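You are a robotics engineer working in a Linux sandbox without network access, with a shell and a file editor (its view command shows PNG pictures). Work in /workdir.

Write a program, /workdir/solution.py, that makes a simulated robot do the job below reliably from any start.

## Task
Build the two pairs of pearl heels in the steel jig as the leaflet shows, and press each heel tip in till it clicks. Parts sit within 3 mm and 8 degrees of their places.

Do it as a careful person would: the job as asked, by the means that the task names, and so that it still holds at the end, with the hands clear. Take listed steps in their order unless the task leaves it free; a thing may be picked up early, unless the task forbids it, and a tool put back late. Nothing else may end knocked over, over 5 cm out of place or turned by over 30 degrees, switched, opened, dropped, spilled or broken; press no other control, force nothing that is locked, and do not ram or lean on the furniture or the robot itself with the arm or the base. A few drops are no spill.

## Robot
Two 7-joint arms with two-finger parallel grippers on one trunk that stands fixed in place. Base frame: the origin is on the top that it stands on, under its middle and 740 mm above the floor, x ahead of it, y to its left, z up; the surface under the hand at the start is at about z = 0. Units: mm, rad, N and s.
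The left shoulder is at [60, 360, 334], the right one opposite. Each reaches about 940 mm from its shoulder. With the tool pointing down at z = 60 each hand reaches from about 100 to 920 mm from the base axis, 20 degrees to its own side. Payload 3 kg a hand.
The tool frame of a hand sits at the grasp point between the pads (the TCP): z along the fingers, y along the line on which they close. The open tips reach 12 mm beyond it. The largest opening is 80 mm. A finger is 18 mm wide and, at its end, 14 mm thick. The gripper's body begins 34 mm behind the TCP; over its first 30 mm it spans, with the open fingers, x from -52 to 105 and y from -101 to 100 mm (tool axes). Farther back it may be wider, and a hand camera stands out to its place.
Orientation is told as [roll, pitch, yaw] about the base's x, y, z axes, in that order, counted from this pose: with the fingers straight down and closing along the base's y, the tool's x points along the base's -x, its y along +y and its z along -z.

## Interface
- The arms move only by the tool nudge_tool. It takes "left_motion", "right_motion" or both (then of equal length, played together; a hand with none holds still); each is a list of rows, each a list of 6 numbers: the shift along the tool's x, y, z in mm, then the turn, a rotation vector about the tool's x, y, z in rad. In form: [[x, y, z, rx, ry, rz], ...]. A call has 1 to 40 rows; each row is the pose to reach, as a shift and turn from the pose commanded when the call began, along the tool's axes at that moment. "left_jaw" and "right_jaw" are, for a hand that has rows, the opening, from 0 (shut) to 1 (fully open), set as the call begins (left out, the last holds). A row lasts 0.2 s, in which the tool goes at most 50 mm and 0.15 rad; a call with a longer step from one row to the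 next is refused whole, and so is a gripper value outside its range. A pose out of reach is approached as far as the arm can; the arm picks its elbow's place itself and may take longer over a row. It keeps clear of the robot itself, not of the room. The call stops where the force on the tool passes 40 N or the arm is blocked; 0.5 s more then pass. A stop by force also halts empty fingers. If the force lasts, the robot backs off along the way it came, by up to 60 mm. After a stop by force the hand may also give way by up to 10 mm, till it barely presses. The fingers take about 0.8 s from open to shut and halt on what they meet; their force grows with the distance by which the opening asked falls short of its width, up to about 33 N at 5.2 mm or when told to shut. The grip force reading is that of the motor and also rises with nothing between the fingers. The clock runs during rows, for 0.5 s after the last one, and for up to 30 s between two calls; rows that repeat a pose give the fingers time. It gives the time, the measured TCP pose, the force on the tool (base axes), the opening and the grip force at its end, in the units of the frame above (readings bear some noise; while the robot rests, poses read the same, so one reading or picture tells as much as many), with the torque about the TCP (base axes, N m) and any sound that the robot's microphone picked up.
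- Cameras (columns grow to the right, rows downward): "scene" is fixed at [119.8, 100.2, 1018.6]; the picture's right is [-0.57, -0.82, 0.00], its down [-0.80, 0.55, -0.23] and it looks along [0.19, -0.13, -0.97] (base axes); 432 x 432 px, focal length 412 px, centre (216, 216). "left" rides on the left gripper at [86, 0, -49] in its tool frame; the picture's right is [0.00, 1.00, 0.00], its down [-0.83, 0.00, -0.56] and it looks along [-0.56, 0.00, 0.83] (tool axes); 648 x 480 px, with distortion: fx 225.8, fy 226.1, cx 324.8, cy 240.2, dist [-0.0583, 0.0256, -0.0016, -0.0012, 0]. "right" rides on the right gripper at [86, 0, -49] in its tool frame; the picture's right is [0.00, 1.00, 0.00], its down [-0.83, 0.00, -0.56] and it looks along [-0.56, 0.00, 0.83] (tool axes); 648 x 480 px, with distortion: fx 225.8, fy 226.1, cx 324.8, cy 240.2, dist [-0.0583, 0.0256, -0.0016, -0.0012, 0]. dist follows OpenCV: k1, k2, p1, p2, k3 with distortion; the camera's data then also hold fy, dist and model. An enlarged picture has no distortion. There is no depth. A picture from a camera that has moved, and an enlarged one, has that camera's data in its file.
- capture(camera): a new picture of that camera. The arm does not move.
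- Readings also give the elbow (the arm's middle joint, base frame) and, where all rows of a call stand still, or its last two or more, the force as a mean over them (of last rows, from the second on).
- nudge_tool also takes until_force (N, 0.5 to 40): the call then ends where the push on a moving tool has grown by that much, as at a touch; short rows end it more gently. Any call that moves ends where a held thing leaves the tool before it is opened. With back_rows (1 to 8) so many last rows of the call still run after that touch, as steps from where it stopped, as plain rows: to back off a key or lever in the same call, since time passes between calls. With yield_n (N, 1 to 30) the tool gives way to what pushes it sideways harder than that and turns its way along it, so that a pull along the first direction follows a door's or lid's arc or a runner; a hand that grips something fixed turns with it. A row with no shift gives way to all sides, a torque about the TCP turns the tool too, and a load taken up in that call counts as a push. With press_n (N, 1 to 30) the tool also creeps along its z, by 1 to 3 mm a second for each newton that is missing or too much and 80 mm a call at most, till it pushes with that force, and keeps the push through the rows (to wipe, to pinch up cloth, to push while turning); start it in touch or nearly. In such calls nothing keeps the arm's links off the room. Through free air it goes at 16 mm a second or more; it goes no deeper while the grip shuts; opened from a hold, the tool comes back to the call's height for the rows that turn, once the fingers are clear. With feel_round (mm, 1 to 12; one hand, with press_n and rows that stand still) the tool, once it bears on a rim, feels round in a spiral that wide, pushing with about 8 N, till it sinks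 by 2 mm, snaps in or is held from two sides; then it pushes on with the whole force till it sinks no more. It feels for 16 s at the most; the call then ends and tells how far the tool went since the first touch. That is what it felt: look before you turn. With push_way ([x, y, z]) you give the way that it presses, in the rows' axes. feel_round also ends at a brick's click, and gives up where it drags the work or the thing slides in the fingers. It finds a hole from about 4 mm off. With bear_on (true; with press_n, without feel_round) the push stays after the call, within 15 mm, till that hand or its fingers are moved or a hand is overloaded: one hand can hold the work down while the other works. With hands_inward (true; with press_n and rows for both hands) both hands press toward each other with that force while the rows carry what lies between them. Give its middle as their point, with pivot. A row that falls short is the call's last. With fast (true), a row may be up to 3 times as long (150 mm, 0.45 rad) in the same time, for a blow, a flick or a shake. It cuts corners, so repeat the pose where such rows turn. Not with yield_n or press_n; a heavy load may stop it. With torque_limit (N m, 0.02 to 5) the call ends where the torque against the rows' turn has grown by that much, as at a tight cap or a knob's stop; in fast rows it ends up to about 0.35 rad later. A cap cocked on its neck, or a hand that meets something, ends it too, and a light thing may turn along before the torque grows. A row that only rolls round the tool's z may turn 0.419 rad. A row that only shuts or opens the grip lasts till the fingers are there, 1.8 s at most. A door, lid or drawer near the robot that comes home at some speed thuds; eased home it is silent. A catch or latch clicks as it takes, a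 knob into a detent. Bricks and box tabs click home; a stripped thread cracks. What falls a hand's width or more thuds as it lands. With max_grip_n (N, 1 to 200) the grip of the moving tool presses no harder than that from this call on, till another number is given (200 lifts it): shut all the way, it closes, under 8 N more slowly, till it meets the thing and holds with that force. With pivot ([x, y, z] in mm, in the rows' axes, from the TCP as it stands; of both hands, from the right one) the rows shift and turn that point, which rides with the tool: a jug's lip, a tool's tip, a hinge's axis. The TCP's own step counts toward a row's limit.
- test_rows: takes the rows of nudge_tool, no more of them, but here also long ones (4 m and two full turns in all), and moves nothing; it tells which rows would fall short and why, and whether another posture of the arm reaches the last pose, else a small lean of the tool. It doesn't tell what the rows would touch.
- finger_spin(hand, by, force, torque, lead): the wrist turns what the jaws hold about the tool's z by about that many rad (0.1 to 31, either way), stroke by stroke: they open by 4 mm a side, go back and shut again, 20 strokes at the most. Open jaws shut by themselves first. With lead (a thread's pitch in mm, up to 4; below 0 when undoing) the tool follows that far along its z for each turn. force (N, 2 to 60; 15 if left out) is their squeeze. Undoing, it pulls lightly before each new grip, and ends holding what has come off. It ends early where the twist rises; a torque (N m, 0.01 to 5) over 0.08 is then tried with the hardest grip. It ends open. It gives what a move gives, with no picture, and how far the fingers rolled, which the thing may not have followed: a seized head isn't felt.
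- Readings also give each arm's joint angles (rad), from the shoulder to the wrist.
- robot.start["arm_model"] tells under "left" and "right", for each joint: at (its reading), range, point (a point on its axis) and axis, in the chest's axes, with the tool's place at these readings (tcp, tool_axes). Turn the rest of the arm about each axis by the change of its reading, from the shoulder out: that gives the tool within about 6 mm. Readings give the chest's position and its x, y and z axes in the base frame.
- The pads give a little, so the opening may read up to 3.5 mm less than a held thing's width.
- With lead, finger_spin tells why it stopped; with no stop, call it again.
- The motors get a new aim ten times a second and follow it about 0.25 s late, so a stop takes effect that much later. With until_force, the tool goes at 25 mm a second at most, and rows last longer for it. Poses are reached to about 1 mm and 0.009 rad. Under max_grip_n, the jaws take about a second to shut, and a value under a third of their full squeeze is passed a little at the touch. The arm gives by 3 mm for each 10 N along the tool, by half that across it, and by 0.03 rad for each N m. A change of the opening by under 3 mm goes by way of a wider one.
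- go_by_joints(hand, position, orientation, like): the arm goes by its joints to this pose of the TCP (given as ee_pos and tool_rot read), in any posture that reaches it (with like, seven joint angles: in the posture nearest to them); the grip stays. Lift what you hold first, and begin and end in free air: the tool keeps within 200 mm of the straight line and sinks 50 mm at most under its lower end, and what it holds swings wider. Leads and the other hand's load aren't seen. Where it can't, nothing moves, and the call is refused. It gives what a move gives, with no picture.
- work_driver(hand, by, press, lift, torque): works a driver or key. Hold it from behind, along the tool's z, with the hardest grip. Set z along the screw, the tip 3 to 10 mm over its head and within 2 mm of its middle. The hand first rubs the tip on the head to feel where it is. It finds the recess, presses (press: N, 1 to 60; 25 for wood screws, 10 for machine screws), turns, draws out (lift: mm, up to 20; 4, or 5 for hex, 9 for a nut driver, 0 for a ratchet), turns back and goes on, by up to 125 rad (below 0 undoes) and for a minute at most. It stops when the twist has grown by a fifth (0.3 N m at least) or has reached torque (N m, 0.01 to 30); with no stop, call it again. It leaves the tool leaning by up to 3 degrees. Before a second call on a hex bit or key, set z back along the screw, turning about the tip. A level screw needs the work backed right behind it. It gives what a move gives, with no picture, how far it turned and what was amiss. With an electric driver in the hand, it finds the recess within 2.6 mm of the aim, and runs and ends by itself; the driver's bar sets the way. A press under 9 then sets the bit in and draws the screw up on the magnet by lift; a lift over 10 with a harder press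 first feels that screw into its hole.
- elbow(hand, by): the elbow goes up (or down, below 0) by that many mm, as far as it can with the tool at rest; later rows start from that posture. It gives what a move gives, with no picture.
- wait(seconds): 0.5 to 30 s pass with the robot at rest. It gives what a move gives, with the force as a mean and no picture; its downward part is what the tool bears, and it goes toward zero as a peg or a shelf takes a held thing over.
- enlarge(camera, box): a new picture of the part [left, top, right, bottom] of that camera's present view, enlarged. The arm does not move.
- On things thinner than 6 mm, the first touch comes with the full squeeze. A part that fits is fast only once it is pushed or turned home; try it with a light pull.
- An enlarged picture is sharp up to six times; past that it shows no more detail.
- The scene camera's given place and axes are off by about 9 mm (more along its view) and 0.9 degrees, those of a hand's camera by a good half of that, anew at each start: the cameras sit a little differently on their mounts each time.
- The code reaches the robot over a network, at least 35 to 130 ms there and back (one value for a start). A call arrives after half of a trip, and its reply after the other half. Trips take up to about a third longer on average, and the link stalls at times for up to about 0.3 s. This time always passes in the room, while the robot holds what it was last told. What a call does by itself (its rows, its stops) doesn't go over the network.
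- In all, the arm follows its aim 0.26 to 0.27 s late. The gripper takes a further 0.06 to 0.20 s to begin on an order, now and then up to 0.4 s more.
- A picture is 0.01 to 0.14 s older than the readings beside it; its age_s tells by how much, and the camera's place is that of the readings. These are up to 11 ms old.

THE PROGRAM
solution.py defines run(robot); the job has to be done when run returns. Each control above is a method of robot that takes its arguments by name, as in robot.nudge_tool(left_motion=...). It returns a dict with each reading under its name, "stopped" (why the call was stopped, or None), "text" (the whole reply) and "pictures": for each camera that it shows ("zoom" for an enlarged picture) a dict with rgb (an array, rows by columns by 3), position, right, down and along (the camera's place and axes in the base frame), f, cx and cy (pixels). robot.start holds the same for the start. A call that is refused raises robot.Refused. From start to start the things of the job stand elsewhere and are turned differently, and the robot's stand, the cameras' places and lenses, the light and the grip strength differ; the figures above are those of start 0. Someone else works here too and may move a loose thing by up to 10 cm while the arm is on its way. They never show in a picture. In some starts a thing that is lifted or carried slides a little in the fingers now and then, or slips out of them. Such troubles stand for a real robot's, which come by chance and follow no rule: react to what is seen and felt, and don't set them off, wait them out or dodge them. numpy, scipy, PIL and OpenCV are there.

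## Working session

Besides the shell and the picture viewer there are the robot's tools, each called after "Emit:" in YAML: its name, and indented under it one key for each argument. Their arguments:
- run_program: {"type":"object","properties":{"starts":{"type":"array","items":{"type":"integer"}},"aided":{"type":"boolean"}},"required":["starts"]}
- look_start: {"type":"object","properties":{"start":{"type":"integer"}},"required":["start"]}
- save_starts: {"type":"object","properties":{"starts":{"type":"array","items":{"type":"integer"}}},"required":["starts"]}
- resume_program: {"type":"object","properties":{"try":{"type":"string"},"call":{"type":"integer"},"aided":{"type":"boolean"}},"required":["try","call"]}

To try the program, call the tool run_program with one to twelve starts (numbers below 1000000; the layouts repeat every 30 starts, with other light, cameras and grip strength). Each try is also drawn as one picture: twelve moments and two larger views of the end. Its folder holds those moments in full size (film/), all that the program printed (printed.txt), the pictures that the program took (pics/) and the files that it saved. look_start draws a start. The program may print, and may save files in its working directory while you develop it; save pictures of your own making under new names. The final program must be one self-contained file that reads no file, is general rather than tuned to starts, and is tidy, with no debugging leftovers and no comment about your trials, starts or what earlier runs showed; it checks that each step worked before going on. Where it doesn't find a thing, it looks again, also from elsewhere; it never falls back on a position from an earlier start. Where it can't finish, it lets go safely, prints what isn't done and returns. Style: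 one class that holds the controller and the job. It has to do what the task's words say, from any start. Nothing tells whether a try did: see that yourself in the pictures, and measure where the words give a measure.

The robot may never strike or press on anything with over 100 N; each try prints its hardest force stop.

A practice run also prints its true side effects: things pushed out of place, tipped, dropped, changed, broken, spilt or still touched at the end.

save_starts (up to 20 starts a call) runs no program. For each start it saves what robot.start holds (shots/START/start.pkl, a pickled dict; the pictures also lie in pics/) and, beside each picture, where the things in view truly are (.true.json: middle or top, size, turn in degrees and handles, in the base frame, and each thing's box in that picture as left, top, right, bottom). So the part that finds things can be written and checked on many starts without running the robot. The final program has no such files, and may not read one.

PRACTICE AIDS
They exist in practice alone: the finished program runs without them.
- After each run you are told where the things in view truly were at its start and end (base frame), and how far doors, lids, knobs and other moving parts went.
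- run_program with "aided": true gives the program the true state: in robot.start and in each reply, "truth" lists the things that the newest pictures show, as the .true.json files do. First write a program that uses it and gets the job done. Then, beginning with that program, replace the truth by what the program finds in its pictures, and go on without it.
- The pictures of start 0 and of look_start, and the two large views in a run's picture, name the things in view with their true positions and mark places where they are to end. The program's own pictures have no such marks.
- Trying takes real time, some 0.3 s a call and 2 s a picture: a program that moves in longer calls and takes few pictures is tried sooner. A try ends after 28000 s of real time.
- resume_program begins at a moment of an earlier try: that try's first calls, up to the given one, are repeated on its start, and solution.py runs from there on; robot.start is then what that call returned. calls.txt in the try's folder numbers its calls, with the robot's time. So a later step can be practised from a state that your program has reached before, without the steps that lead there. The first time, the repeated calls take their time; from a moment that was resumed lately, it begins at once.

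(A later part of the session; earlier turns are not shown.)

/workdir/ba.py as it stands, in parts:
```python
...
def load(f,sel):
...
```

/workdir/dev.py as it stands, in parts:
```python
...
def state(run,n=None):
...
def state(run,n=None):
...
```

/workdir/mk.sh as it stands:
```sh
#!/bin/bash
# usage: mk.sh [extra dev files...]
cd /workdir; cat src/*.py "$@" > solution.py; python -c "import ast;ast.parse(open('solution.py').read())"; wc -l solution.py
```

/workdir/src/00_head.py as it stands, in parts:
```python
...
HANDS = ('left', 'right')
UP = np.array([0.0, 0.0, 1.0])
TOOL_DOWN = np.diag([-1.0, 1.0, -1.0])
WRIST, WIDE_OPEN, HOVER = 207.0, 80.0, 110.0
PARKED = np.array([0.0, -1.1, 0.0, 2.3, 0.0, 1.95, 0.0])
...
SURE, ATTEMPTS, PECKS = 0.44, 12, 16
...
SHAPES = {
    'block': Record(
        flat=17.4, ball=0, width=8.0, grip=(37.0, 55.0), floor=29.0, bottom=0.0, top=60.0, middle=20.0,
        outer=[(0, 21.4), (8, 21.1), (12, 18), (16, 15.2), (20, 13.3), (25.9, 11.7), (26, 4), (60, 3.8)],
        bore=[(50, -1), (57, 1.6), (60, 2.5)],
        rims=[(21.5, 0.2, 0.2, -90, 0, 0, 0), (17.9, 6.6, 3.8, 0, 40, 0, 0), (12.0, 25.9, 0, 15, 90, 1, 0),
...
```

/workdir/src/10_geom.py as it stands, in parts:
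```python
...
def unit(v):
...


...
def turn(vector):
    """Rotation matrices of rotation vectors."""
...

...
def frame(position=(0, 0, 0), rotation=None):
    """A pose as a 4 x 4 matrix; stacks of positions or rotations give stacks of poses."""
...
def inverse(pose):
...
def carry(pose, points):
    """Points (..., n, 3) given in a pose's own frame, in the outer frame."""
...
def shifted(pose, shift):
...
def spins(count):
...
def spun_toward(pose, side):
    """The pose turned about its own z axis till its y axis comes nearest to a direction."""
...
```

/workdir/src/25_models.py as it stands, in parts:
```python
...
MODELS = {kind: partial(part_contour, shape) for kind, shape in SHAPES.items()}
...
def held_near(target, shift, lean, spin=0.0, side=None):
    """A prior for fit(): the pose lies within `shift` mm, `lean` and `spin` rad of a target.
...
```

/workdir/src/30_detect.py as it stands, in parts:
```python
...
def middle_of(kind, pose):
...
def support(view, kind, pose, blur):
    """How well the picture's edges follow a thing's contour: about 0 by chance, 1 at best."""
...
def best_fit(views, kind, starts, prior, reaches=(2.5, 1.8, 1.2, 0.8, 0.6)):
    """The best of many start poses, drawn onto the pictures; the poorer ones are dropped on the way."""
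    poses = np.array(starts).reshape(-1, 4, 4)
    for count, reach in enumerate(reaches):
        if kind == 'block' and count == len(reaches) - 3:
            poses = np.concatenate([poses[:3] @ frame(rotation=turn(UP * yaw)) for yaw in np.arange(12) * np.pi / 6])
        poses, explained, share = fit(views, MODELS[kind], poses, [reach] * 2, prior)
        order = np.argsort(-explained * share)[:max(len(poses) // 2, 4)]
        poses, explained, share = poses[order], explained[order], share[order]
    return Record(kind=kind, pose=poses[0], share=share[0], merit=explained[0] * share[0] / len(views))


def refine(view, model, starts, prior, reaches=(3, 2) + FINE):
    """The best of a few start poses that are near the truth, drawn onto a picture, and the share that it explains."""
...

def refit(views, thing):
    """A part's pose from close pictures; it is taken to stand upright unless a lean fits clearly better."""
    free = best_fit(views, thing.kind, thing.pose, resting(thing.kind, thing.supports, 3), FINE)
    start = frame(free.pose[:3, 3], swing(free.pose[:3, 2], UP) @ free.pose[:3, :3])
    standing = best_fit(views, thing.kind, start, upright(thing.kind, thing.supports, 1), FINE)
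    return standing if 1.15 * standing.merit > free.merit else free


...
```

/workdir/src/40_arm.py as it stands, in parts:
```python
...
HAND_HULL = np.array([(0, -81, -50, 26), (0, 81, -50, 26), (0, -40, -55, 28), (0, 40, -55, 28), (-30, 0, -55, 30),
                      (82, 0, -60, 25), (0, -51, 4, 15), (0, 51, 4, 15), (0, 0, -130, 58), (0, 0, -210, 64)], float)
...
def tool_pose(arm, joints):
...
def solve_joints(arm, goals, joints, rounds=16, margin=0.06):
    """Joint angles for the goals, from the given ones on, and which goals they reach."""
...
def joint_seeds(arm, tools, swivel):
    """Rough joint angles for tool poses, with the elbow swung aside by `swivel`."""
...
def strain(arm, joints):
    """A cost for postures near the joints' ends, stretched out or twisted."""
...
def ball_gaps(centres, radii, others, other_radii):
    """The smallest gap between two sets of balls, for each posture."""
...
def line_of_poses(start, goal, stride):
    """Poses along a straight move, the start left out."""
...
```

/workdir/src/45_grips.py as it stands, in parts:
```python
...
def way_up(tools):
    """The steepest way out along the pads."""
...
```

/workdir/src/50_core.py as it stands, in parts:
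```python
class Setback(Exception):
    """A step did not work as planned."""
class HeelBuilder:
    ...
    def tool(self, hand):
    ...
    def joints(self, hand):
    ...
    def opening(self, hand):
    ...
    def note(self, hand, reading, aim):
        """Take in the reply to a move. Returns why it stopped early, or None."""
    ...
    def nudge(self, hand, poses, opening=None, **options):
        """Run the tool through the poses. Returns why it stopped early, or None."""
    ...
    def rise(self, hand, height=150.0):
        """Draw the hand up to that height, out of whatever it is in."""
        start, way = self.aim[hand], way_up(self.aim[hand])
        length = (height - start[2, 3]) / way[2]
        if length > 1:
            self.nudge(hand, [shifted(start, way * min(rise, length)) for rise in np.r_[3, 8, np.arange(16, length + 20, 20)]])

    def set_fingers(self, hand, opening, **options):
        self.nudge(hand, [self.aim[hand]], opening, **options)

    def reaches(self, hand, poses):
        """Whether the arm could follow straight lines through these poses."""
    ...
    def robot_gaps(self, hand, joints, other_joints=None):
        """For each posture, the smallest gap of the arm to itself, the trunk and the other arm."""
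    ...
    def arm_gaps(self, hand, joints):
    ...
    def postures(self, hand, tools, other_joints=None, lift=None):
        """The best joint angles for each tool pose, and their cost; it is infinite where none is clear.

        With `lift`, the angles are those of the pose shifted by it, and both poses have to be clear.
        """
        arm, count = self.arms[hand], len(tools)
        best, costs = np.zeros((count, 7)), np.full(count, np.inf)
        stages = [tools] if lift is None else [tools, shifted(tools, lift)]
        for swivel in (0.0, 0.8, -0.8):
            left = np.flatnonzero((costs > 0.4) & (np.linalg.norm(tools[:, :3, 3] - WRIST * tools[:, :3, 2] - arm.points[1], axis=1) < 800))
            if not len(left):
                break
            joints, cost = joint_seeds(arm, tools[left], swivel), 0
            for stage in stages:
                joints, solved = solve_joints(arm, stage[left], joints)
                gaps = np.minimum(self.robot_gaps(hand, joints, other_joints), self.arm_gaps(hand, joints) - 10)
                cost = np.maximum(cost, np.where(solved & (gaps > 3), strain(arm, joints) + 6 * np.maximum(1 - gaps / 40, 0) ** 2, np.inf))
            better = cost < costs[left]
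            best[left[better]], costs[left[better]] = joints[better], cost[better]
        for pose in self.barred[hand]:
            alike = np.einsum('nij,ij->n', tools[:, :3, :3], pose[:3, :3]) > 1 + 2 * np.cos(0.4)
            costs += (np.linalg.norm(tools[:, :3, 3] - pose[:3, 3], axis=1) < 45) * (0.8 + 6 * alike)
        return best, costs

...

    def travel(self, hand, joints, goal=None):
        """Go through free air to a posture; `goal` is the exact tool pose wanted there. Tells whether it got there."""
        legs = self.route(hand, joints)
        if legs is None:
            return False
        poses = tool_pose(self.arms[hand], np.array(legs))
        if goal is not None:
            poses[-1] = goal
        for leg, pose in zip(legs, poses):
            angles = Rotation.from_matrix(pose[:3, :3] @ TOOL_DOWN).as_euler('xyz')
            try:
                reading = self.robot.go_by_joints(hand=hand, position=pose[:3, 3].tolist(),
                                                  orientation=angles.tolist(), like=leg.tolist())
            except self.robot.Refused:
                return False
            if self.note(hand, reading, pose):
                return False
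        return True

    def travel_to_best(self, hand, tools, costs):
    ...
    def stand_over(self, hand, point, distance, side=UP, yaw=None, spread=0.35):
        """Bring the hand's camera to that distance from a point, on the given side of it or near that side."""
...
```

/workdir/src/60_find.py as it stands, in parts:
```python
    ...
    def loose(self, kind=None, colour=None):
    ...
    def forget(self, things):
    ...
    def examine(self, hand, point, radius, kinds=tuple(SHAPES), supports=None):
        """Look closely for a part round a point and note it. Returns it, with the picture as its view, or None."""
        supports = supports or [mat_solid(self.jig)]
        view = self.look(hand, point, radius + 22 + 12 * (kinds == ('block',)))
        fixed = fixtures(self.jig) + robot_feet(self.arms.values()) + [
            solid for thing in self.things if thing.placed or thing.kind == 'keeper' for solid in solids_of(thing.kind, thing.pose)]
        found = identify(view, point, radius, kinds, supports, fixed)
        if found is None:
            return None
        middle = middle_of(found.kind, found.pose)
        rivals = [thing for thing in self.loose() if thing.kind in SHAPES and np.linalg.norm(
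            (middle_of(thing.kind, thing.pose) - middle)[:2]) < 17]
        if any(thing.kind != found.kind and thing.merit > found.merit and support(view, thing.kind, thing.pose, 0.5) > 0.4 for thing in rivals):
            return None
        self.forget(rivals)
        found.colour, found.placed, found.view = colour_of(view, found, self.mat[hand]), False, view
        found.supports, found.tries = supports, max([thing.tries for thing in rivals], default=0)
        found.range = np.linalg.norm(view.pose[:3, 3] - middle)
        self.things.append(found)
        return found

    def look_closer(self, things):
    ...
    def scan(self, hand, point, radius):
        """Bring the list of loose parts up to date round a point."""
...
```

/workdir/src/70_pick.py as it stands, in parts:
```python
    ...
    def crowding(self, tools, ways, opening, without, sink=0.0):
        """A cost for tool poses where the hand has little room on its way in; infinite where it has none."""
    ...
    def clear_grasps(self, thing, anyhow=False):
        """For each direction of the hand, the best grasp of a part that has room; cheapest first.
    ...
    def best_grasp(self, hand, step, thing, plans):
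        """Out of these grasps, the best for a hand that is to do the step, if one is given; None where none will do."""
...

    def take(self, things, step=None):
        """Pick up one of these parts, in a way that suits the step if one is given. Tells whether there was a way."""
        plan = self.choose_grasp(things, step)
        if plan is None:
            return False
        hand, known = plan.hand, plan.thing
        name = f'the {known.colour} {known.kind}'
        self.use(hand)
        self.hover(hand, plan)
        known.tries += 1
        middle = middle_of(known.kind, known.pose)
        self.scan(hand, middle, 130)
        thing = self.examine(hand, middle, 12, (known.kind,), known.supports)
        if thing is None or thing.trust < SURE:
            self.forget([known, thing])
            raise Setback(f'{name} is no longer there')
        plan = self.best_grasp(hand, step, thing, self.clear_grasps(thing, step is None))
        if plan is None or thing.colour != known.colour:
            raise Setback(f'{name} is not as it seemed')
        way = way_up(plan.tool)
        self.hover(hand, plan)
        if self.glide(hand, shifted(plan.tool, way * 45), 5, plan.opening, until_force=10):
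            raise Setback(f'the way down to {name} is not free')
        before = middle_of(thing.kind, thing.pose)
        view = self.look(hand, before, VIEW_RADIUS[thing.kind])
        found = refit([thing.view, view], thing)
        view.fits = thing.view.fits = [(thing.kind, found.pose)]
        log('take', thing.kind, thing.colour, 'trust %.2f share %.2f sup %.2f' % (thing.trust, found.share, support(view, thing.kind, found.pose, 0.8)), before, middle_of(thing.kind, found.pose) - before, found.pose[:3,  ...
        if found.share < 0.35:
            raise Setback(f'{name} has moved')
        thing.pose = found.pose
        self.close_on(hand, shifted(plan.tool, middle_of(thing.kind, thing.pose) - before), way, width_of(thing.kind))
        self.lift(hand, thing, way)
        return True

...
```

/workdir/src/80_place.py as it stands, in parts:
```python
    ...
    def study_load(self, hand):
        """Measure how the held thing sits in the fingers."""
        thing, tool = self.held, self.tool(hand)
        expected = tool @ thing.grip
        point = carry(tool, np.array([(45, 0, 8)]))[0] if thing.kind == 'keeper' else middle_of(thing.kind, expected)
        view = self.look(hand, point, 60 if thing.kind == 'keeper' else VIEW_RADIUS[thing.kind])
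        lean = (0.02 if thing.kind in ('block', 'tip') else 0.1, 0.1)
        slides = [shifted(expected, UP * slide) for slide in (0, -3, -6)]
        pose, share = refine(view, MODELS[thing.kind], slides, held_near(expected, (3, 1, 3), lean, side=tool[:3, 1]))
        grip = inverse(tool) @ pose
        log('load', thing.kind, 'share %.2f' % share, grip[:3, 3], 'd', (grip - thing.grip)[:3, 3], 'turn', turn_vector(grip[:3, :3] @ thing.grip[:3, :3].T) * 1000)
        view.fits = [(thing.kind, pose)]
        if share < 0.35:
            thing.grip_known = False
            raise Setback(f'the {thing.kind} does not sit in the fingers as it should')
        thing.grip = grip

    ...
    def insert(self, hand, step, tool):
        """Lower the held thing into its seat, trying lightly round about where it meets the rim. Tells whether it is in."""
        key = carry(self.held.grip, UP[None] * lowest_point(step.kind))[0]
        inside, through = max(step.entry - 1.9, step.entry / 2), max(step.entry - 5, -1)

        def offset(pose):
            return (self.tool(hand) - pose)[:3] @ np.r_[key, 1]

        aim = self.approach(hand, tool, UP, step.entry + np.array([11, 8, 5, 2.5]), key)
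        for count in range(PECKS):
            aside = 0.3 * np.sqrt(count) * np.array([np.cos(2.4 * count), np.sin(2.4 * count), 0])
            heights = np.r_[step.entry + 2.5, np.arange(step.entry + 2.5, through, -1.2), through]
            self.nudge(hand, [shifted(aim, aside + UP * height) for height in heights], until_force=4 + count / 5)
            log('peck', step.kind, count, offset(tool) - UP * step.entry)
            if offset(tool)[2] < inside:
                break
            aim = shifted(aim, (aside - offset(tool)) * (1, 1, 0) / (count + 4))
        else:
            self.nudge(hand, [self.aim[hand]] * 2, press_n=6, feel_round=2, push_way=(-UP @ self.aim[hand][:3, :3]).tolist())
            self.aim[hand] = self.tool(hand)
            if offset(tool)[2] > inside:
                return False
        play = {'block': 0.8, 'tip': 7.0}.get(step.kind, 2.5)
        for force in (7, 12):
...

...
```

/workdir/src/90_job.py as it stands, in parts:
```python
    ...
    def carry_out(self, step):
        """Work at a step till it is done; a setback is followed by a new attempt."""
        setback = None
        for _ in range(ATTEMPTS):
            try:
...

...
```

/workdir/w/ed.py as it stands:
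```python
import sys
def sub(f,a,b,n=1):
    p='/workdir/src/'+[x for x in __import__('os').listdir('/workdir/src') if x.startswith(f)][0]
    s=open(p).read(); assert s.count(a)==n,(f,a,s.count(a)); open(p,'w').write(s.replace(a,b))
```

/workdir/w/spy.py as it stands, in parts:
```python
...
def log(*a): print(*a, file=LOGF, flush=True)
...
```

View /workdir/v/a.png

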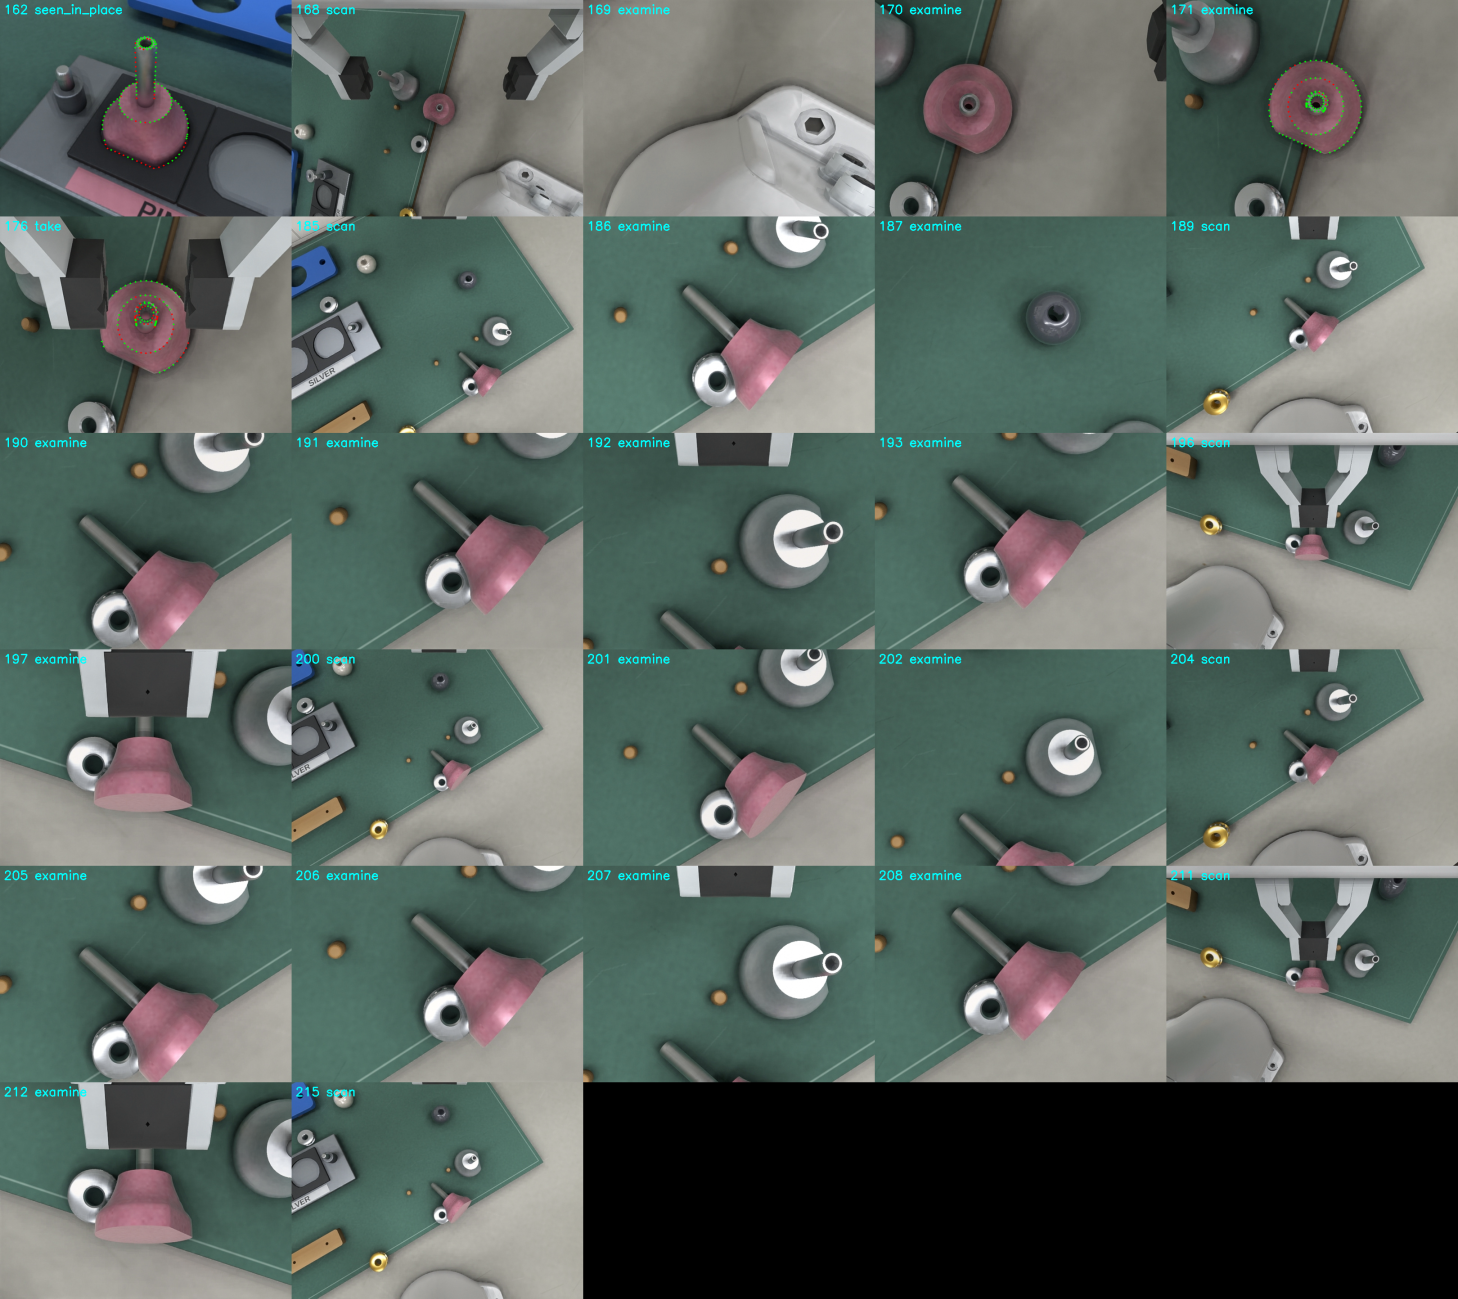

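```bash
cd /workdir && grep -h "^take" runs/01[79]_start*/log.txt | awk '{print $2,$9,$7}' | sort -k1,1 -k2,2n | awk '{a[$1]=a[$1] " " $2 "/" $3; n[$1]++; if(n[$1]==12) print $1, a[$1]}'; grep -h -B12 "SETBACK the fingers missed" runs/019_start*/log.txt | grep "^take" | cut -c1-120; grep -h -B8 -A2 "SETBACK the black tip is no" runs/019_start5/log.txt | cut -c1-150
```

```text
block  -0.04/0.37 0.00/0.39 0.00/0.42 0.24/0.43 0.29/0.51 0.33/0.47 0.34/0.58 0.35/0.43 0.37/0.51 0.37/0.64 0.39/0.41 0.39/0.52
pearl  0.00/0.38 0.37/0.63 0.39/0.58 0.40/0.48 0.40/0.55 0.42/0.67 0.43/0.50 0.43/0.68 0.45/0.56 0.46/0.45 0.47/0.44 0.48/0.58
ring  -0.00/0.39 0.38/0.57 0.44/0.77 0.45/0.62 0.46/0.60 0.46/0.71 0.47/0.61 0.47/0.65 0.47/0.67 0.48/0.77 0.48/0.77 0.49/0.62
tip  0.29/0.70 0.34/0.46 0.35/0.55 0.35/0.79 0.36/0.67 0.37/0.50 0.37/0.76 0.39/0.64 0.40/0.72 0.41/0.62 0.44/0.63 0.44/0.73
take block pink trust 0.79 share 0.39 sup 0.00 [ 458.94 -191.91   29.27] [ 0.08 -0.1   0.24] [-0.  0.  1.] cost 0.99
take block pink trust 0.79 share 0.42 sup 0.00 [ 287.12 -472.82   29.08] [-0.01  0.01  0.08] [ 0. -0.  1.] cost 2.58
take ring gold trust 0.78 share 0.39 sup -0.00 [  45.81 -216.74    4.05] [0.02 0.1  0.26] [0. 0. 1.] cost 7.70
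take pearl white trust 0.74 share 0.38 sup 0.00 [ 366.97 -485.75   21.78] [ 0.06 -0.09 -0.29] [0. 0. 1.] cost 2.21
take block silver trust 0.73 share 0.37 sup -0.04 [364.85 487.05  29.04] [0.06 0.02 0.08] [-0.  0.  1.] cost 1.70
  828 nu r t 1319 [351.1, -24.7, 119.6] [0.002, -0.002, 1.049] F [0.2, -0.3, 0.4] w 0.0 22.1 {'until_force': 8}  
  829 nu r t 1320 [350.8, -23.8, 114.8] [0.002, -0.002, 1.049] F [0.4, 0.0, 0.2] w 0.0 21.0 {'until_force': 8}  
  830 nu r t 1324 [351.4, -23.7, 103.5] [0.002, -0.003, 1.049] F [0.4, 0.7, 2.0] w 0.0 21.5 {'until_force': 20} stopped in row 17 (right hand): FORCE 
press 20 [0.66 1.07 0.2 ] True
  831 nu r t 1325 [350.1, -25.7, 124.8] [-0.002, 0.005, 1.04] F [0.5, -0.5, -1.1] w 0.0 21.5   
  832 nu r t 1327 [349.2, -24.6, 149.8] [-0.002, 0.005, 1.04] F [-0.8, 0.1, 0.1] w 0.0 22.2   
== CHECKPOINT 832 done cpu 310
  833 go r t 1332 [226.6, -295.6, 142.8] [0.007, 0.785, 0.288] F [0.4, -0.1, 0.0] w 0.0 21.2   
SETBACK the black tip is no longer there
  837 nu r t 1334 [226.1, -295.1, 149.5] [0.006, 0.787, 0.29] F [0.3, 0.5, -0.6] w 0.0 21.8   
  838 go r t 1336 [276.4, -263.8, 267.7] [0.012, 0.393, 0.527] F [0.3, 0.3, 0.2] w 0.0 22.2   
```

```bash
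cd /workdir && cat > w/p.py <<'E'
from ed import sub
sub('30', """            poses = np.concatenate([poses[:3] @ frame(rotation=turn(UP * yaw)) for yaw in np.arange(12) * np.pi / 6])""",
"""            poses = (poses[:2, None] @ spins(36)).reshape(-1, 4, 4)""")
sub('30', """def refit(views, thing):""", '''def shows_turn(view, kind, pose):
    """Whether a picture tells all that matters of a thing's turn about its axis: a block must show its flat side."""
    x, y, _ = (view.pose[:3, 3] - pose[:3, 3]) @ pose[:3, :3]
    return kind != 'block' or abs(np.arctan2(y, -x)) < 1.13


def refit(views, thing):''')
sub('30', """    return standing if 1.15 * standing.merit > free.merit else free
""", """    pose = (standing if 1.15 * standing.merit > free.merit else free).pose
    return pose if shows_turn(views[-1], thing.kind, thing.pose) else spun_toward(pose, thing.pose[:3, 1])
""")
sub('60', """        self.forget(rivals)
""", """        self.forget(rivals)
        found.turn_known = shows_turn(view, found.kind, found.pose)
        for thing in rivals:
            unmoved = thing.kind == found.kind and np.linalg.norm(thing.pose[:3, 3] - found.pose[:3, 3]) < 3
            if unmoved and thing.turn_known and not shows_turn(view, thing.kind, thing.pose):
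                found.pose, found.turn_known = spun_toward(found.pose, thing.pose[:3, 1]), True
""")
sub('70', '''    def take(self, things, step=None):''', '''    def find_again(self, hand, known):
        """Measure a part anew from where the hand is."""
        thing = self.examine(hand, middle_of(known.kind, known.pose), 12, (known.kind,), known.supports)
        if thing is None or thing.trust < SURE:
            self.forget([known, thing])
            raise Setback(f'the {known.colour} {known.kind} is no longer there')
        return thing

    def take(self, things, step=None):''')
sub('70', """        middle = middle_of(known.kind, known.pose)
        self.scan(hand, middle, 130)
        thing = self.examine(hand, middle, 12, (known.kind,), known.supports)
        if thing is None or thing.trust < SURE:
            self.forget([known, thing])
            raise Setback(f'{name} is no longer there')
""", """        middle = middle_of(known.kind, known.pose)
        self.scan(hand, middle, 130)
        thing = self.find_again(hand, known)
        for _ in range(3):
            flat_side = unit(thing.pose[:3, :3] @ (-0.6, 0, 0.4) + 0.7 * UP)
            if step and not thing.turn_known and self.stand_over(hand, middle, 200, flat_side, spread=0.45):
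                thing = self.find_again(hand, thing)
""")
sub('70', """        found = refit([thing.view, view], thing)
        view.fits = thing.view.fits = [(thing.kind, found.pose)]
        log('take', thing.kind, thing.colour, 'trust %.2f share %.2f sup %.2f' % (thing.trust, found.share, support(view, thing.kind, found.pose, 0.8)), before, middle_of(thing.kind, found.pose) - before, found.pose[:3, 2], 'cost %.2f' % plan.cost)
        if found.share < 0.35:
            raise Setback(f'{name} has moved')
        thing.pose = found.pose
""", """        thing.pose = refit([thing.view, view], thing)
        view.fits = thing.view.fits = [(thing.kind, thing.pose)]
        log('take', thing.kind, thing.colour, 'trust %.2f sup %.2f' % (thing.trust, support(view, thing.kind, thing.pose, 0.8)), before, middle_of(thing.kind, thing.pose) - before, thing.pose[:3, 2], 'cost %.2f' % plan.cost, thing.turn_known)
        if support(view, thing.kind, thing.pose, 0.8) < 0.13:
            self.forget([thing])
            raise Setback(f'{name} has moved')
""")
sub('80', """        pose, share = refine(view, MODELS[thing.kind], slides, held_near(expected, (3, 1, 3), lean, side=tool[:3, 1]))
""", """        spin = 0 if shows_turn(view, thing.kind, expected) else 0.002
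        pose, share = refine(view, MODELS[thing.kind], slides, held_near(expected, (3, 1, 3), lean, spin, tool[:3, 1]))
""")
sub('50', '''        """Draw the hand up to that height, out of whatever it is in."""''', '''        """Draw the hand up to that height, out of whatever it is in. Empty fingers then open, out of the camera's way."""''')
sub('50', """np.arange(16, length + 20, 20)]])
""", """np.arange(16, length + 20, 20)]])
        if not self.held and self.opening(hand) < WIDE_OPEN - 5:
            self.set_fingers(hand, WIDE_OPEN)
""")
sub('50', """            costs += (np.linalg.norm(tools[:, :3, 3] - pose[:3, 3], axis=1) < 45) * (0.8 + 6 * alike)
""", """            near = np.linalg.norm(tools[:, :3, 3] - pose[:3, 3], axis=1) < 45
            costs[near] += np.where(alike[near], np.inf, 0.8)
""")
sub('50', '''    def travel(self, hand, joints, goal=None):''', '''    def swing_to(self, hand, joints, pose):
        """Move the joints straight to a posture with that tool pose. Tells whether the arm got there.

        Near the other arm such a move may be refused; the tool is then led along the same way.
        """
        angles = Rotation.from_matrix(pose[:3, :3] @ TOOL_DOWN).as_euler('xyz')
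        try:
            reading = self.robot.go_by_joints(hand=hand, position=pose[:3, 3].tolist(), orientation=angles.tolist(),
                                              like=joints.tolist())
            return self.note(hand, reading, pose) is None
        except self.robot.Refused:
            arm = self.arms[hand]
            marks = [self.aim[hand], *tool_pose(arm, np.linspace(self.joints(hand), joints, 9)[1:-1]), pose]
            if not self.reaches(hand, marks[1:]):
                return False
            stopped = self.nudge(hand, np.vstack([line_of_poses(a, b, 25) for a, b in zip(marks, marks[1:])]))
            log('led', stopped, (self.tool(hand) - pose)[:3, 3], self.joints(hand) - joints)
            return not stopped and np.linalg.norm((self.tool(hand) - pose)[:3, 3]) < 6

    def travel(self, hand, joints, goal=None):''')
sub('50', """        for leg, pose in zip(legs, poses):
            angles = Rotation.from_matrix(pose[:3, :3] @ TOOL_DOWN).as_euler('xyz')
            try:
                reading = self.robot.go_by_joints(hand=hand, position=pose[:3, 3].tolist(),
                                                  orientation=angles.tolist(), like=leg.tolist())
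            except self.robot.Refused:
                return False
            if self.note(hand, reading, pose):
                return False
        return True
""", """        return all(self.swing_to(hand, leg, pose) for leg, pose in zip(legs, poses))
""")
sub('90', """        setback = None
        for _ in range(ATTEMPTS):""", """        setback, self.barred = None, {hand: [] for hand in HANDS}
        for _ in range(ATTEMPTS):""")
sub('80', """            self.nudge(hand, [shifted(aim, aside + UP * height) for height in heights], until_force=4 + count / 5)
""", """            twist = TWISTS[count % len(TWISTS)] if step.kind == 'block' and count > 5 else 0
            turned = aim @ self.held.grip @ frame(rotation=turn(UP * twist)) @ inverse(self.held.grip)
            self.nudge(hand, [shifted(turned, aside + UP * height) for height in heights], until_force=4 + count / 5)
""")
E
grep -n "refit\|\.tries\b" src/*.py | cut -c1-140
```

```text
src/30_detect.py:200:def refit(views, thing):
src/60_find.py:27:        found.supports, found.tries = supports, max([thing.tries for thing in rivals], default=0)
src/60_find.py:115:                    found.colour, found.placed, found.trust, found.tries = 'blue', False, 1.0, 0
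src/70_pick.py:90:                extra = 1.0 * (hand != self.hand) + 20 * max(0.5 - thing.trust, 0) + 1.5 * thing.tries
src/70_pick.py:108:        known.tries += 1
src/70_pick.py:124:        found = refit([thing.view, view], thing)
```

```bash
cd /workdir && python - <<'E'
s=open('w/p.py').read(); i=s.index("sub('80', \"\"\"            self.nudge(hand, [shifted(aim, aside")
s=s[:i]+'''sub('80', """        raise Setback(f'the {step.kind} does not go in')""", """        thing.grip_known = False
        raise Setback(f'the {step.kind} does not go in')""")
'''
open('w/p.py','w').write(s)
E
cd w && python p.py && cd .. && ./mk.sh w/spy.py w/e2.py; export OMP_NUM_THREADS=1 OPENBLAS_NUM_THREADS=1; cat > w/a.py <<'E'
from dev import *
import time
for run in ('019_start3','019_start4','019_start6','019_start12','019_start16','017_start2','017_start7','017_start8'):
    b=state(run); step=[s for s in b.steps if not s.done][0]
    for t in b.things: t.turn_known=True; t.tries=0
    th=b.loose(step.kind,step.colour); print(run,step.kind,step.colour,[(t.pose[:3,3],t.pose[:3,2]) for t in th])
    b.held=None
    for t in th:
        cl=b.clear_grasps(t)
        for h in HANDS:
            for st in (step,None):
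                t0=time.time(); p=b.best_grasp(h,st,t,cl)
                if p: 
                    j=b.postures(h,p.tool[None],PARKED)[0]
                    print('  ',h,st is not None,len(cl),'cost %.2f'%p.cost,p.tool[:3,2],'gap',b.robot_gaps(h,np.vstack([p.joints,j]),PARKED),'strain',strain(b.arms[h],np.vstack([p.joints,j])),p.joints,'%.1fs'%(time.time()-t0))
                else: print('  ',h,st is not None,len(cl),None)
E
./py w/a.py
```

```text
2115 solution.py
019_start3 ring silver [(array([ 184.47, -323.81,   12.73]), array([-0., -0.,  1.])), (array([  85.28, -265.49,   10.8 ]), array([-0.58, -0.43,  0.7 ])), (array([522.85,  60.87,  12.76]), array([0.98, 0.  , 0.19]))]
   left True 25 None
   left False 25 None
   right True 25 None
   right False 25 None
   left True 1 None
   left False 1 None
   right True 1 None
   right False 1 None
   left True 5 None
   left False 5 cost 4.68 [ 0.44  0.   -0.9 ] gap [154.55 111.2 ] strain [0.15 0.19] [ 0.93  0.33 -0.42  2.37 -0.89  0.14  1.42] 0.1s
   right True 5 None
   right False 5 cost 4.03 [ 0.19  0.   -0.98] gap [134.57 137.86] strain [0.03 0.03] [ 0.88  0.46 -0.13  2.03 -0.15  0.52  0.89] 0.1s
019_start4 ring gold [(array([173.59, 263.53,   9.  ]), array([-0.49, -0.02,  0.87]))]
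   left True 6 None
   left False 6 None
   right True 6 None
   right False 6 None
019_start6 ring silver [(array([  80.82, -494.97,    4.2 ]), array([-0.09, -0.01,  1.  ]))]
   left True 13 None
   left False 13 None
   right True 13 None
   right False 13 None
019_start12 ring gold [(array([ 192.21, -308.42,   12.71]), array([-0.,  0.,  1.]))]
   left True 41 cost 7.01 [-0.49 -0.08 -0.87] gap [26.07 11.56] strain [0.08 0.08] [ 1.02  0.72  0.3   1.6   0.39  0.97 -1.97] 0.2s
   left False 41 cost 6.33 [-0.49 -0.08 -0.87] gap [26.07 11.56] strain [0.08 0.08] [ 1.02  0.72  0.3   1.6   0.39  0.97 -1.97] 0.2s
   right True 41 None
   right False 41 None
019_start16 block pink [(array([ 185.69, -460.77,   32.59]), array([ 0.9 ,  0.29, -0.32]))]
   left True 11 None
   left False 11 cost 7.03 [-0.22 -0.34 -0.91] gap [21.93 22.42] strain [0.09 0.12] [ 0.96  0.96  0.51  1.34 -0.15  0.65 -1.46] 0.1s
   right True 11 None
   right False 11 cost 4.97 [-0.71 -0.23 -0.66] gap [42.97 42.91] strain [0.79 0.39] [-0.11 -0.14 -0.04  2.89 -0.38  1.21 -0.18] 0.2s
017_start2 ring gold [(array([ 202.39, -416.56,   12.7 ]), array([-0.,  0.,  1.]))]
   left True 53 cost 8.19 [-0.25 -0.07 -0.97] gap [12.66  5.75] strain [0.19 0.37] [ 1.07  1.11  0.51  0.95 -0.21  1.14 -1.46] 0.2s
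   left False 53 cost 7.55 [-0.25 -0.07 -0.97] gap [12.66  5.75] strain [0.19 0.37] [ 1.07  1.11  0.51  0.95 -0.21  1.14 -1.46] 0.2s
   right True 53 None
   right False 53 None
017_start7 ring gold [(array([173.96, 245.97,   9.46]), array([-0.5 , -0.01,  0.87]))]
   left True 8 None
   left False 8 None
   right True 8 cost 8.42 [ 0.05  0.25 -0.97] gap [8.81 8.72] strain [0.08 0.07] [ 1.07  0.39  0.3   2.25 -0.39  0.28 -1.01] 0.2s
   right False 8 cost 7.72 [ 0.05  0.25 -0.97] gap [8.81 8.72] strain [0.08 0.07] [ 1.07  0.39  0.3   2.25 -0.39  0.28 -1.01] 0.1s
017_start8 tip black [(array([ 192.35, -318.98,   26.39]), array([-0.,  0.,  1.]))]
   left True 58 cost 6.85 [-0.34 -0.36 -0.87] gap [14.49  9.9 ] strain [0.11 0.11] [ 0.63  0.75  0.75  1.87 -0.01  0.45 -1.15] 0.5s
   left False 58 cost 6.16 [-0.34 -0.36 -0.87] gap [14.49  9.9 ] strain [0.11 0.11] [ 0.63  0.75  0.75  1.87 -0.01  0.45 -1.15] 0.4s
   right True 58 cost 8.76 [-0.49 -0.51 -0.71] gap [10.61  6.69] strain [1.65 1.23] [-0.52 -1.05  1.48  2.97  0.69  1.49 -0.93] 0.7s
   right False 58 cost 8.19 [-0.49 -0.51 -0.71] gap [10.61  6.69] strain [1.65 1.23] [-0.52 -1.05  1.48  2.97  0.69  1.49 -0.93] 0.5s
```

```bash
cd /workdir && export OMP_NUM_THREADS=1 OPENBLAS_NUM_THREADS=1; cat > w/a.py <<'E'
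from dev import *
import time
rng=np.random.default_rng(0)
def grips2(kind):
    shape = SHAPES[kind]
    lean, x, z = (one.ravel() for one in np.meshgrid(np.radians(np.arange(-70, 71, 5)), (-7.5,-6, -3, 0, 3, 6,7.5), (0, 3, 6, 7.5, 9, 10.5)))
    axes = turn(lean[:, None] * (0, 1, 0)) @ TOOL_DOWN
    poses = frame(np.c_[x, 0 * x, z] - np.mean(shape.grip) * axes[:, :, 2], axes)
    line = carry(poses, np.linspace(*shape.grip, 21)[:, None] * UP)
    covered = ((abs(line[..., 0]) < 8.5) & (line[..., 2] > -7) & (line[..., 2] < 11.8)).mean(1)
    lowest = carry(inverse(poses), np.array([(-9.0, 0, 12), (9, 0, 12)]))[..., 2].min(1)
    good = (covered > 0.55) & (lowest > shape.floor - 0.01)
    return poses[good], lean[good]
for run in ('019_start3','019_start4','019_start6','019_start12','017_start2','017_start7'):
    b=state(run); step=[s for s in b.steps if not s.done][0]; b.held=None
    t=max(b.loose(step.kind,step.colour),key=lambda t:t.trust); print(run,t.pose[:3,3],t.pose[:3,2])
    b.things=[x for x in b.things if x.trust>SURE]
    P,L=grips2('ring'); tools=(t.pose@spins(48)[:,None]@inverse(P)).reshape(-1,4,4); leans=np.tile(L,48)
    ok=abs(tools[:,2,1])<.55; tools,leans=tools[ok],leans[ok]
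    c=np.concatenate([b.crowding(tools[k:k+300],way_up(tools[k:k+300]),31,t) for k in range(0,len(tools),300)])
    tools,leans=tools[np.isfinite(c)],leans[np.isfinite(c)]
    hull=carry(tools,HAND_HULL[:,:3]); 
    cols=np.vstack([np.c_[a.centre[a.link==0],a.radius[a.link==0]] for a in b.arms.values()])
    g=ball_gaps(hull,HAND_HULL[:,3],cols[:,:3],cols[:,3]); print('  free',len(tools),'hand gap best',np.sort(g)[::-1][:5],(g>0).sum())
    o=np.argsort(-g)[:400]; tools,leans,g=tools[o],leans[o],g[o]
    for h in HANDS:
        arm=b.arms[h]; best=np.full(len(tools),-99.); J=np.zeros((len(tools),7))
        for k in range(12):
            seeds=joint_seeds(arm,tools,rng.uniform(-2,2)); seeds[:,4]=rng.uniform(-2,2,len(tools))*(k>3); seeds[:,6]=np.clip(seeds[:,6]+rng.uniform(-2,2,len(tools))*(k>3),-2.7,2.7)
            j,s=solve_joints(arm,tools,seeds,30)
            gg=np.where(s,np.minimum(b.robot_gaps(h,j,PARKED),b.arm_gaps(h,j)-10),-99)-1.5*strain(arm,j); up=gg>best; best[up]=gg[up]; J[up]=j[up]
        for k in np.argsort(-best)[:3]: print('  ',h,'%.1f hand %.1f'%(best[k],g[k]),'lean %d'%np.degrees(leans[k]),tools[k,:3,2],'x',tools[k,:3,0],J[k],'strain %.2f'%strain(arm,J[k:k+1])[0])
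print(arm.low,arm.high)
E
./py w/a.py
```

```text
019_start3 [ 184.47 -323.81   12.73] [-0. -0.  1.]
  free 653 hand gap best [-0.73 -2.03 -6.44 -6.75 -6.83] 0
   left -0.9 hand -0.7 lean 29 [-0.43 -0.25 -0.87] x [ 0.75  0.43 -0.5 ] [ 0.76  1.02  0.63  1.67 -0.01  0.52 -1.49] strain 0.10
   left -2.2 hand -2.0 lean 29 [-0.43 -0.25 -0.87] x [ 0.75  0.43 -0.5 ] [ 0.77  1.01  0.63  1.66 -0.    0.52 -1.49] strain 0.09
   left -6.5 hand -6.4 lean 25 [-0.41  0.11 -0.91] x [ 0.88 -0.23 -0.42] [ 1.12  1.03  0.27  1.3   0.16  1.07 -2.21] strain 0.06
   right -12.0 hand -8.5 lean 25 [-0.42 -0.06 -0.91] x [ 0.9   0.12 -0.42] [-0.08  0.56  0.37  2.68  2.8  -0.4   0.5 ] strain 2.31
   right -12.3 hand -9.3 lean 25 [-0.39  0.16 -0.91] x [ 0.84 -0.35 -0.42] [ 0.43  0.6  -0.64  2.83 -2.11 -0.5  -0.87] strain 2.03
   right -13.4 hand -10.9 lean -40 [-0.59  0.25 -0.77] x [-0.71  0.29  0.64] [ 1.38  0.49 -1.03  2.98  1.08  0.98 -0.44] strain 1.64
019_start4 [173.59 263.53   9.  ] [-0.49 -0.02  0.87]
  free 179 hand gap best [21.46 18.69 17.55 16.21 15.92] 44
   left 19.0 hand 21.5 lean 55 [-0.39  0.32 -0.87] x [ 0.87 -0.19 -0.46] [-1.01  0.79  1.13  2.97 -1.26  1.02 -1.9 ] strain 1.65
   left 17.4 hand 18.7 lean -70 [-0.6   0.36 -0.72] x [-0.74  0.11  0.67] [ 1.62  0.41 -0.76  2.88  0.61  0.86 -0.07] strain 0.88
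   left 16.2 hand 17.5 lean -70 [-0.6   0.36 -0.72] x [-0.74  0.11  0.67] [ 1.61  0.41 -0.74  2.88  0.61  0.86 -0.07] strain 0.89
   right 21.3 hand 21.5 lean 55 [-0.39  0.32 -0.87] x [ 0.87 -0.19 -0.46] [ 0.65  0.9   0.67  2.    0.    0.25 -1.79] strain 0.10
   right 18.5 hand 18.7 lean -70 [-0.6   0.36 -0.72] x [-0.74  0.11  0.67] [0.4  1.12 0.88 1.94 0.   0.38 1.18] strain 0.13
   right 17.4 hand 17.5 lean -70 [-0.6   0.36 -0.72] x [-0.74  0.11  0.67] [1.22 0.77 0.05 1.84 1.22 0.77 0.47] strain 0.13
019_start6 [  80.82 -494.97    4.2 ] [-0.09 -0.01  1.  ]
  free 279 hand gap best [15.14  8.63  8.07  7.98  7.78] 12
   left -99.0 hand 15.1 lean -55 [-0.35  0.72 -0.6 ] x [-0.36  0.49  0.8 ] [0. 0. 0. 0. 0. 0. 0.] strain 7.90
   left -99.0 hand 8.6 lean -55 [-0.44  0.66 -0.61] x [-0.42  0.45  0.79] [0. 0. 0. 0. 0. 0. 0.] strain 7.90
   left -99.0 hand 8.1 lean -50 [-0.32  0.67 -0.67] x [-0.38  0.55  0.74] [0. 0. 0. 0. 0. 0. 0.] strain 7.90
   right 14.5 hand 15.1 lean -55 [-0.35  0.72 -0.6 ] x [-0.36  0.49  0.8 ] [-2.27  0.57  0.75  2.79 -0.71  1.07  0.32] strain 0.46
   right 7.9 hand 8.6 lean -55 [-0.44  0.66 -0.61] x [-0.42  0.45  0.79] [-2.15  0.53  0.71  2.81 -0.73  1.05  0.28] strain 0.52
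   right 7.1 hand 8.0 lean -50 [ 0.26  0.74 -0.62] x [0.1  0.61 0.78] [-0.75  0.5  -0.68  2.82  0.73  1.03 -0.47] strain 0.57
019_start12 [ 192.21 -308.42   12.71] [-0.  0.  1.]
  free 1031 hand gap best [15.1  14.97 12.93 11.6  11.59] 64
   left 15.0 hand 15.1 lean -50 [-0.77 -0.   -0.64] x [-0.64  0.    0.77] [1.07 1.1  0.15 1.23 0.68 1.3  0.82] strain 0.09
   left 14.8 hand 15.0 lean -50 [-0.76 -0.1  -0.64] x [-0.64 -0.08  0.77] [1.16 1.03 0.03 1.35 0.87 1.23 0.8 ] strain 0.09
   left 12.8 hand 12.9 lean -50 [-0.76  0.1  -0.64] x [-0.64  0.08  0.77] [ 1.23  1.18 -0.09  1.06  0.81  1.5   0.73] strain 0.10
   right 14.1 hand 15.1 lean -50 [-0.77 -0.   -0.64] x [-0.64  0.    0.77] [ 1.2   0.47 -0.77  2.83  0.69  1.02 -0.36] strain 0.65
   right 14.0 hand 15.0 lean -50 [-0.76 -0.1  -0.64] x [-0.64 -0.08  0.77] [ 0.29  0.3  -0.01  2.87  0.15  0.85 -0.01] strain 0.64
   right 12.1 hand 12.9 lean -50 [-0.76  0.1  -0.64] x [-0.64  0.08  0.77] [ 1.51  0.77 -1.02  2.8   1.01  1.3  -0.55] strain 0.57
017_start2 [ 202.39 -416.56   12.7 ] [-0.  0.  1.]
  free 1276 hand gap best [26.18 26.14 26.   25.92 23.14] 217
   left 9.2 hand 9.8 lean 14 [-0.25 -0.07 -0.97] x [ 0.93  0.25 -0.26] [ 1.1   1.33  0.5   0.83 -0.26  1.05 -1.51] strain 0.40
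   left 8.3 hand 8.9 lean 5 [-0.08 -0.02 -1.  ] x [ 0.96  0.26 -0.09] [ 1.19  1.3   0.35  0.82 -0.29  1.06 -1.44] strain 0.39
   left 7.7 hand 11.3 lean -40 [-0.62 -0.17 -0.77] x [-0.74 -0.2   0.64] [1.1  1.44 0.39 0.64 0.33 1.2  1.3 ] strain 1.09
   right 25.4 hand 26.1 lean -50 [-0.77  0.   -0.64] x [-0.64  0.    0.77] [-1.2   0.49  0.78  2.8  -0.68  1.04  0.35] strain 0.51
   right 25.4 hand 26.2 lean -50 [-0.54  0.54 -0.64] x [-0.45  0.45  0.77] [ 0.16  0.39 -0.57  2.82  0.55  0.96 -0.24] strain 0.55
   right 25.3 hand 26.0 lean -50 [-0.76  0.1  -0.64] x [-0.64  0.08  0.77] [-0.4   0.31  0.1   2.83 -0.2   0.88  0.04] strain 0.49
017_start7 [173.96 245.97   9.46] [-0.5  -0.01  0.87]
  free 228 hand gap best [34.06 32.97 30.57 29.49 29.31] 82
   left 29.1 hand 33.0 lean -70 [-0.55  0.45 -0.71] x [-0.73  0.15  0.67] [ 1.82  0.48 -0.82  2.83  0.64  0.93 -0.07] strain 0.62
   left 28.9 hand 30.6 lean -70 [-0.59  0.34 -0.73] x [-0.75  0.11  0.66] [ 1.74  0.44 -0.82  2.86  0.7   0.9  -0.1 ] strain 0.77
   left 28.4 hand 29.5 lean -70 [-0.59  0.34 -0.73] x [-0.75  0.11  0.66] [ 1.8   0.48 -0.86  2.85  0.76  0.93 -0.14] strain 0.75
   right 29.8 hand 34.1 lean 55 [-0.34  0.39 -0.85] x [ 0.85 -0.26 -0.46] [ 0.6   0.9   0.7   2.11 -0.08  0.08 -1.67] strain 0.11
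   right 29.8 hand 30.6 lean -70 [-0.59  0.34 -0.73] x [-0.75  0.11  0.66] [0.38 1.08 0.88 2.   0.   0.38 1.18] strain 0.13
   right 29.8 hand 33.0 lean -70 [-0.55  0.45 -0.71] x [-0.73  0.15  0.67] [ 0.33  1.12  0.91  2.07 -0.    0.19  1.2 ] strain 0.14
[-2.86 -1.73 -2.86  0.1  -2.86 -0.58 -3.65] [2.86 1.73 2.86 3.04 2.86 3.12 2.08]
```

```bash
cd /workdir && python - <<'E'
import json,glob,numpy as np
for s in range(20):
    T={}
    for f in glob.glob(f'shots/{s}/pics/*.true.json'):
        for t in json.load(open(f))['things']: T[tuple(t['centre'])]=t
    o=[]
    for c,t in T.items():
        d=np.hypot(c[0]-60,abs(c[1])-360); d0=np.hypot(c[0],c[1])
        if (d<175 or d0<170) and 'leaflet' not in t['name']: o.append((int(d),int(d0),t['name'].split()[-1],c[:2],t['tilt']))
    print(s,len(T),sorted(o))
E
```

```text
0 16 [(150, 342, 'block', (190.0, 285.0), 0), (356, 138, 'ring', (138.0, -12.0), 0)]
1 16 []
2 16 [(153, 463, 'ring', (203.0, -417.0), 0), (164, 293, 'tip', (171.0, -239.0), 0)]
3 16 [(129, 371, 'ring', (184.0, -323.0), 0)]
4 16 [(129, 393, 'block', (189.0, 345.0), 0), (149, 316, 'ring', (174.0, 264.0), 32)]
5 16 [(160, 427, 'pearl', (220.0, 366.0), 0), (163, 325, 'block', (192.0, 263.0), 0), (324, 106, 'pearl', (100.0, 38.0), 66), (344, 158, 'pearl', (156.0, -29.0), 0)]
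6 16 [(143, 338, 'pearl', (182.0, -285.0), 0), (157, 469, 'block', (205.0, -422.0), 0)]
7 16 [(141, 341, 'pearl', (182.0, -289.0), 0), (142, 282, 'tip', (143.0, -244.0), 0), (147, 430, 'tip', (207.0, 377.0), 0), (161, 301, 'ring', (174.0, 246.0), 32)]
8 16 [(139, 372, 'tip', (193.0, -319.0), 0)]
9 16 [(145, 347, 'tip', (189.0, 292.0), 0), (147, 248, 'pearl', (112.0, -222.0), 0), (171, 425, 'block', (231.0, 357.0), 0)]
10 11 [(156, 381, 'pearl', (211.0, 318.0), 0)]
11 16 [(145, 465, 'ring', (191.0, -424.0), 0), (146, 342, 'pearl', (187.0, -287.0), 0)]
12 16 [(141, 363, 'ring', (192.0, -309.0), 0), (153, 289, 'block', (158.0, -242.0), 15)]
13 16 [(140, 417, 'tip', (200.0, 367.0), 0)]
14 16 [(233, 152, 'pearl', (83.0, -128.0), 0), (234, 164, 'pearl', (102.0, 129.0), 0)]
15 16 [(132, 371, 'ring', (187.0, 321.0), 0), (144, 220, 'ring', (46.0, -216.0), 0), (150, 319, 'tip', (177.0, -266.0), 0), (165, 351, 'pearl', (207.0, -284.0), 0), (320, 115, 'pearl', (107.0, 43.0), 42)]
16 16 [(127, 369, 'ring', (182.0, -322.0), 0), (152, 474, 'ring', (193.0, -434.0), 0), (169, 518, 'block', (168.0, -490.0), 23)]
17 16 [(136, 267, 'pearl', (122.0, -238.0), 0), (139, 421, 'tip', (199.0, 371.0), 0), (268, 159, 'block', (125.0, -99.0), 0), (359, 134, 'ring', (134.0, -8.0), 0)]
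18 16 [(363, 112, 'pearl', (112.0, 0.0), 0)]
19 16 []
```

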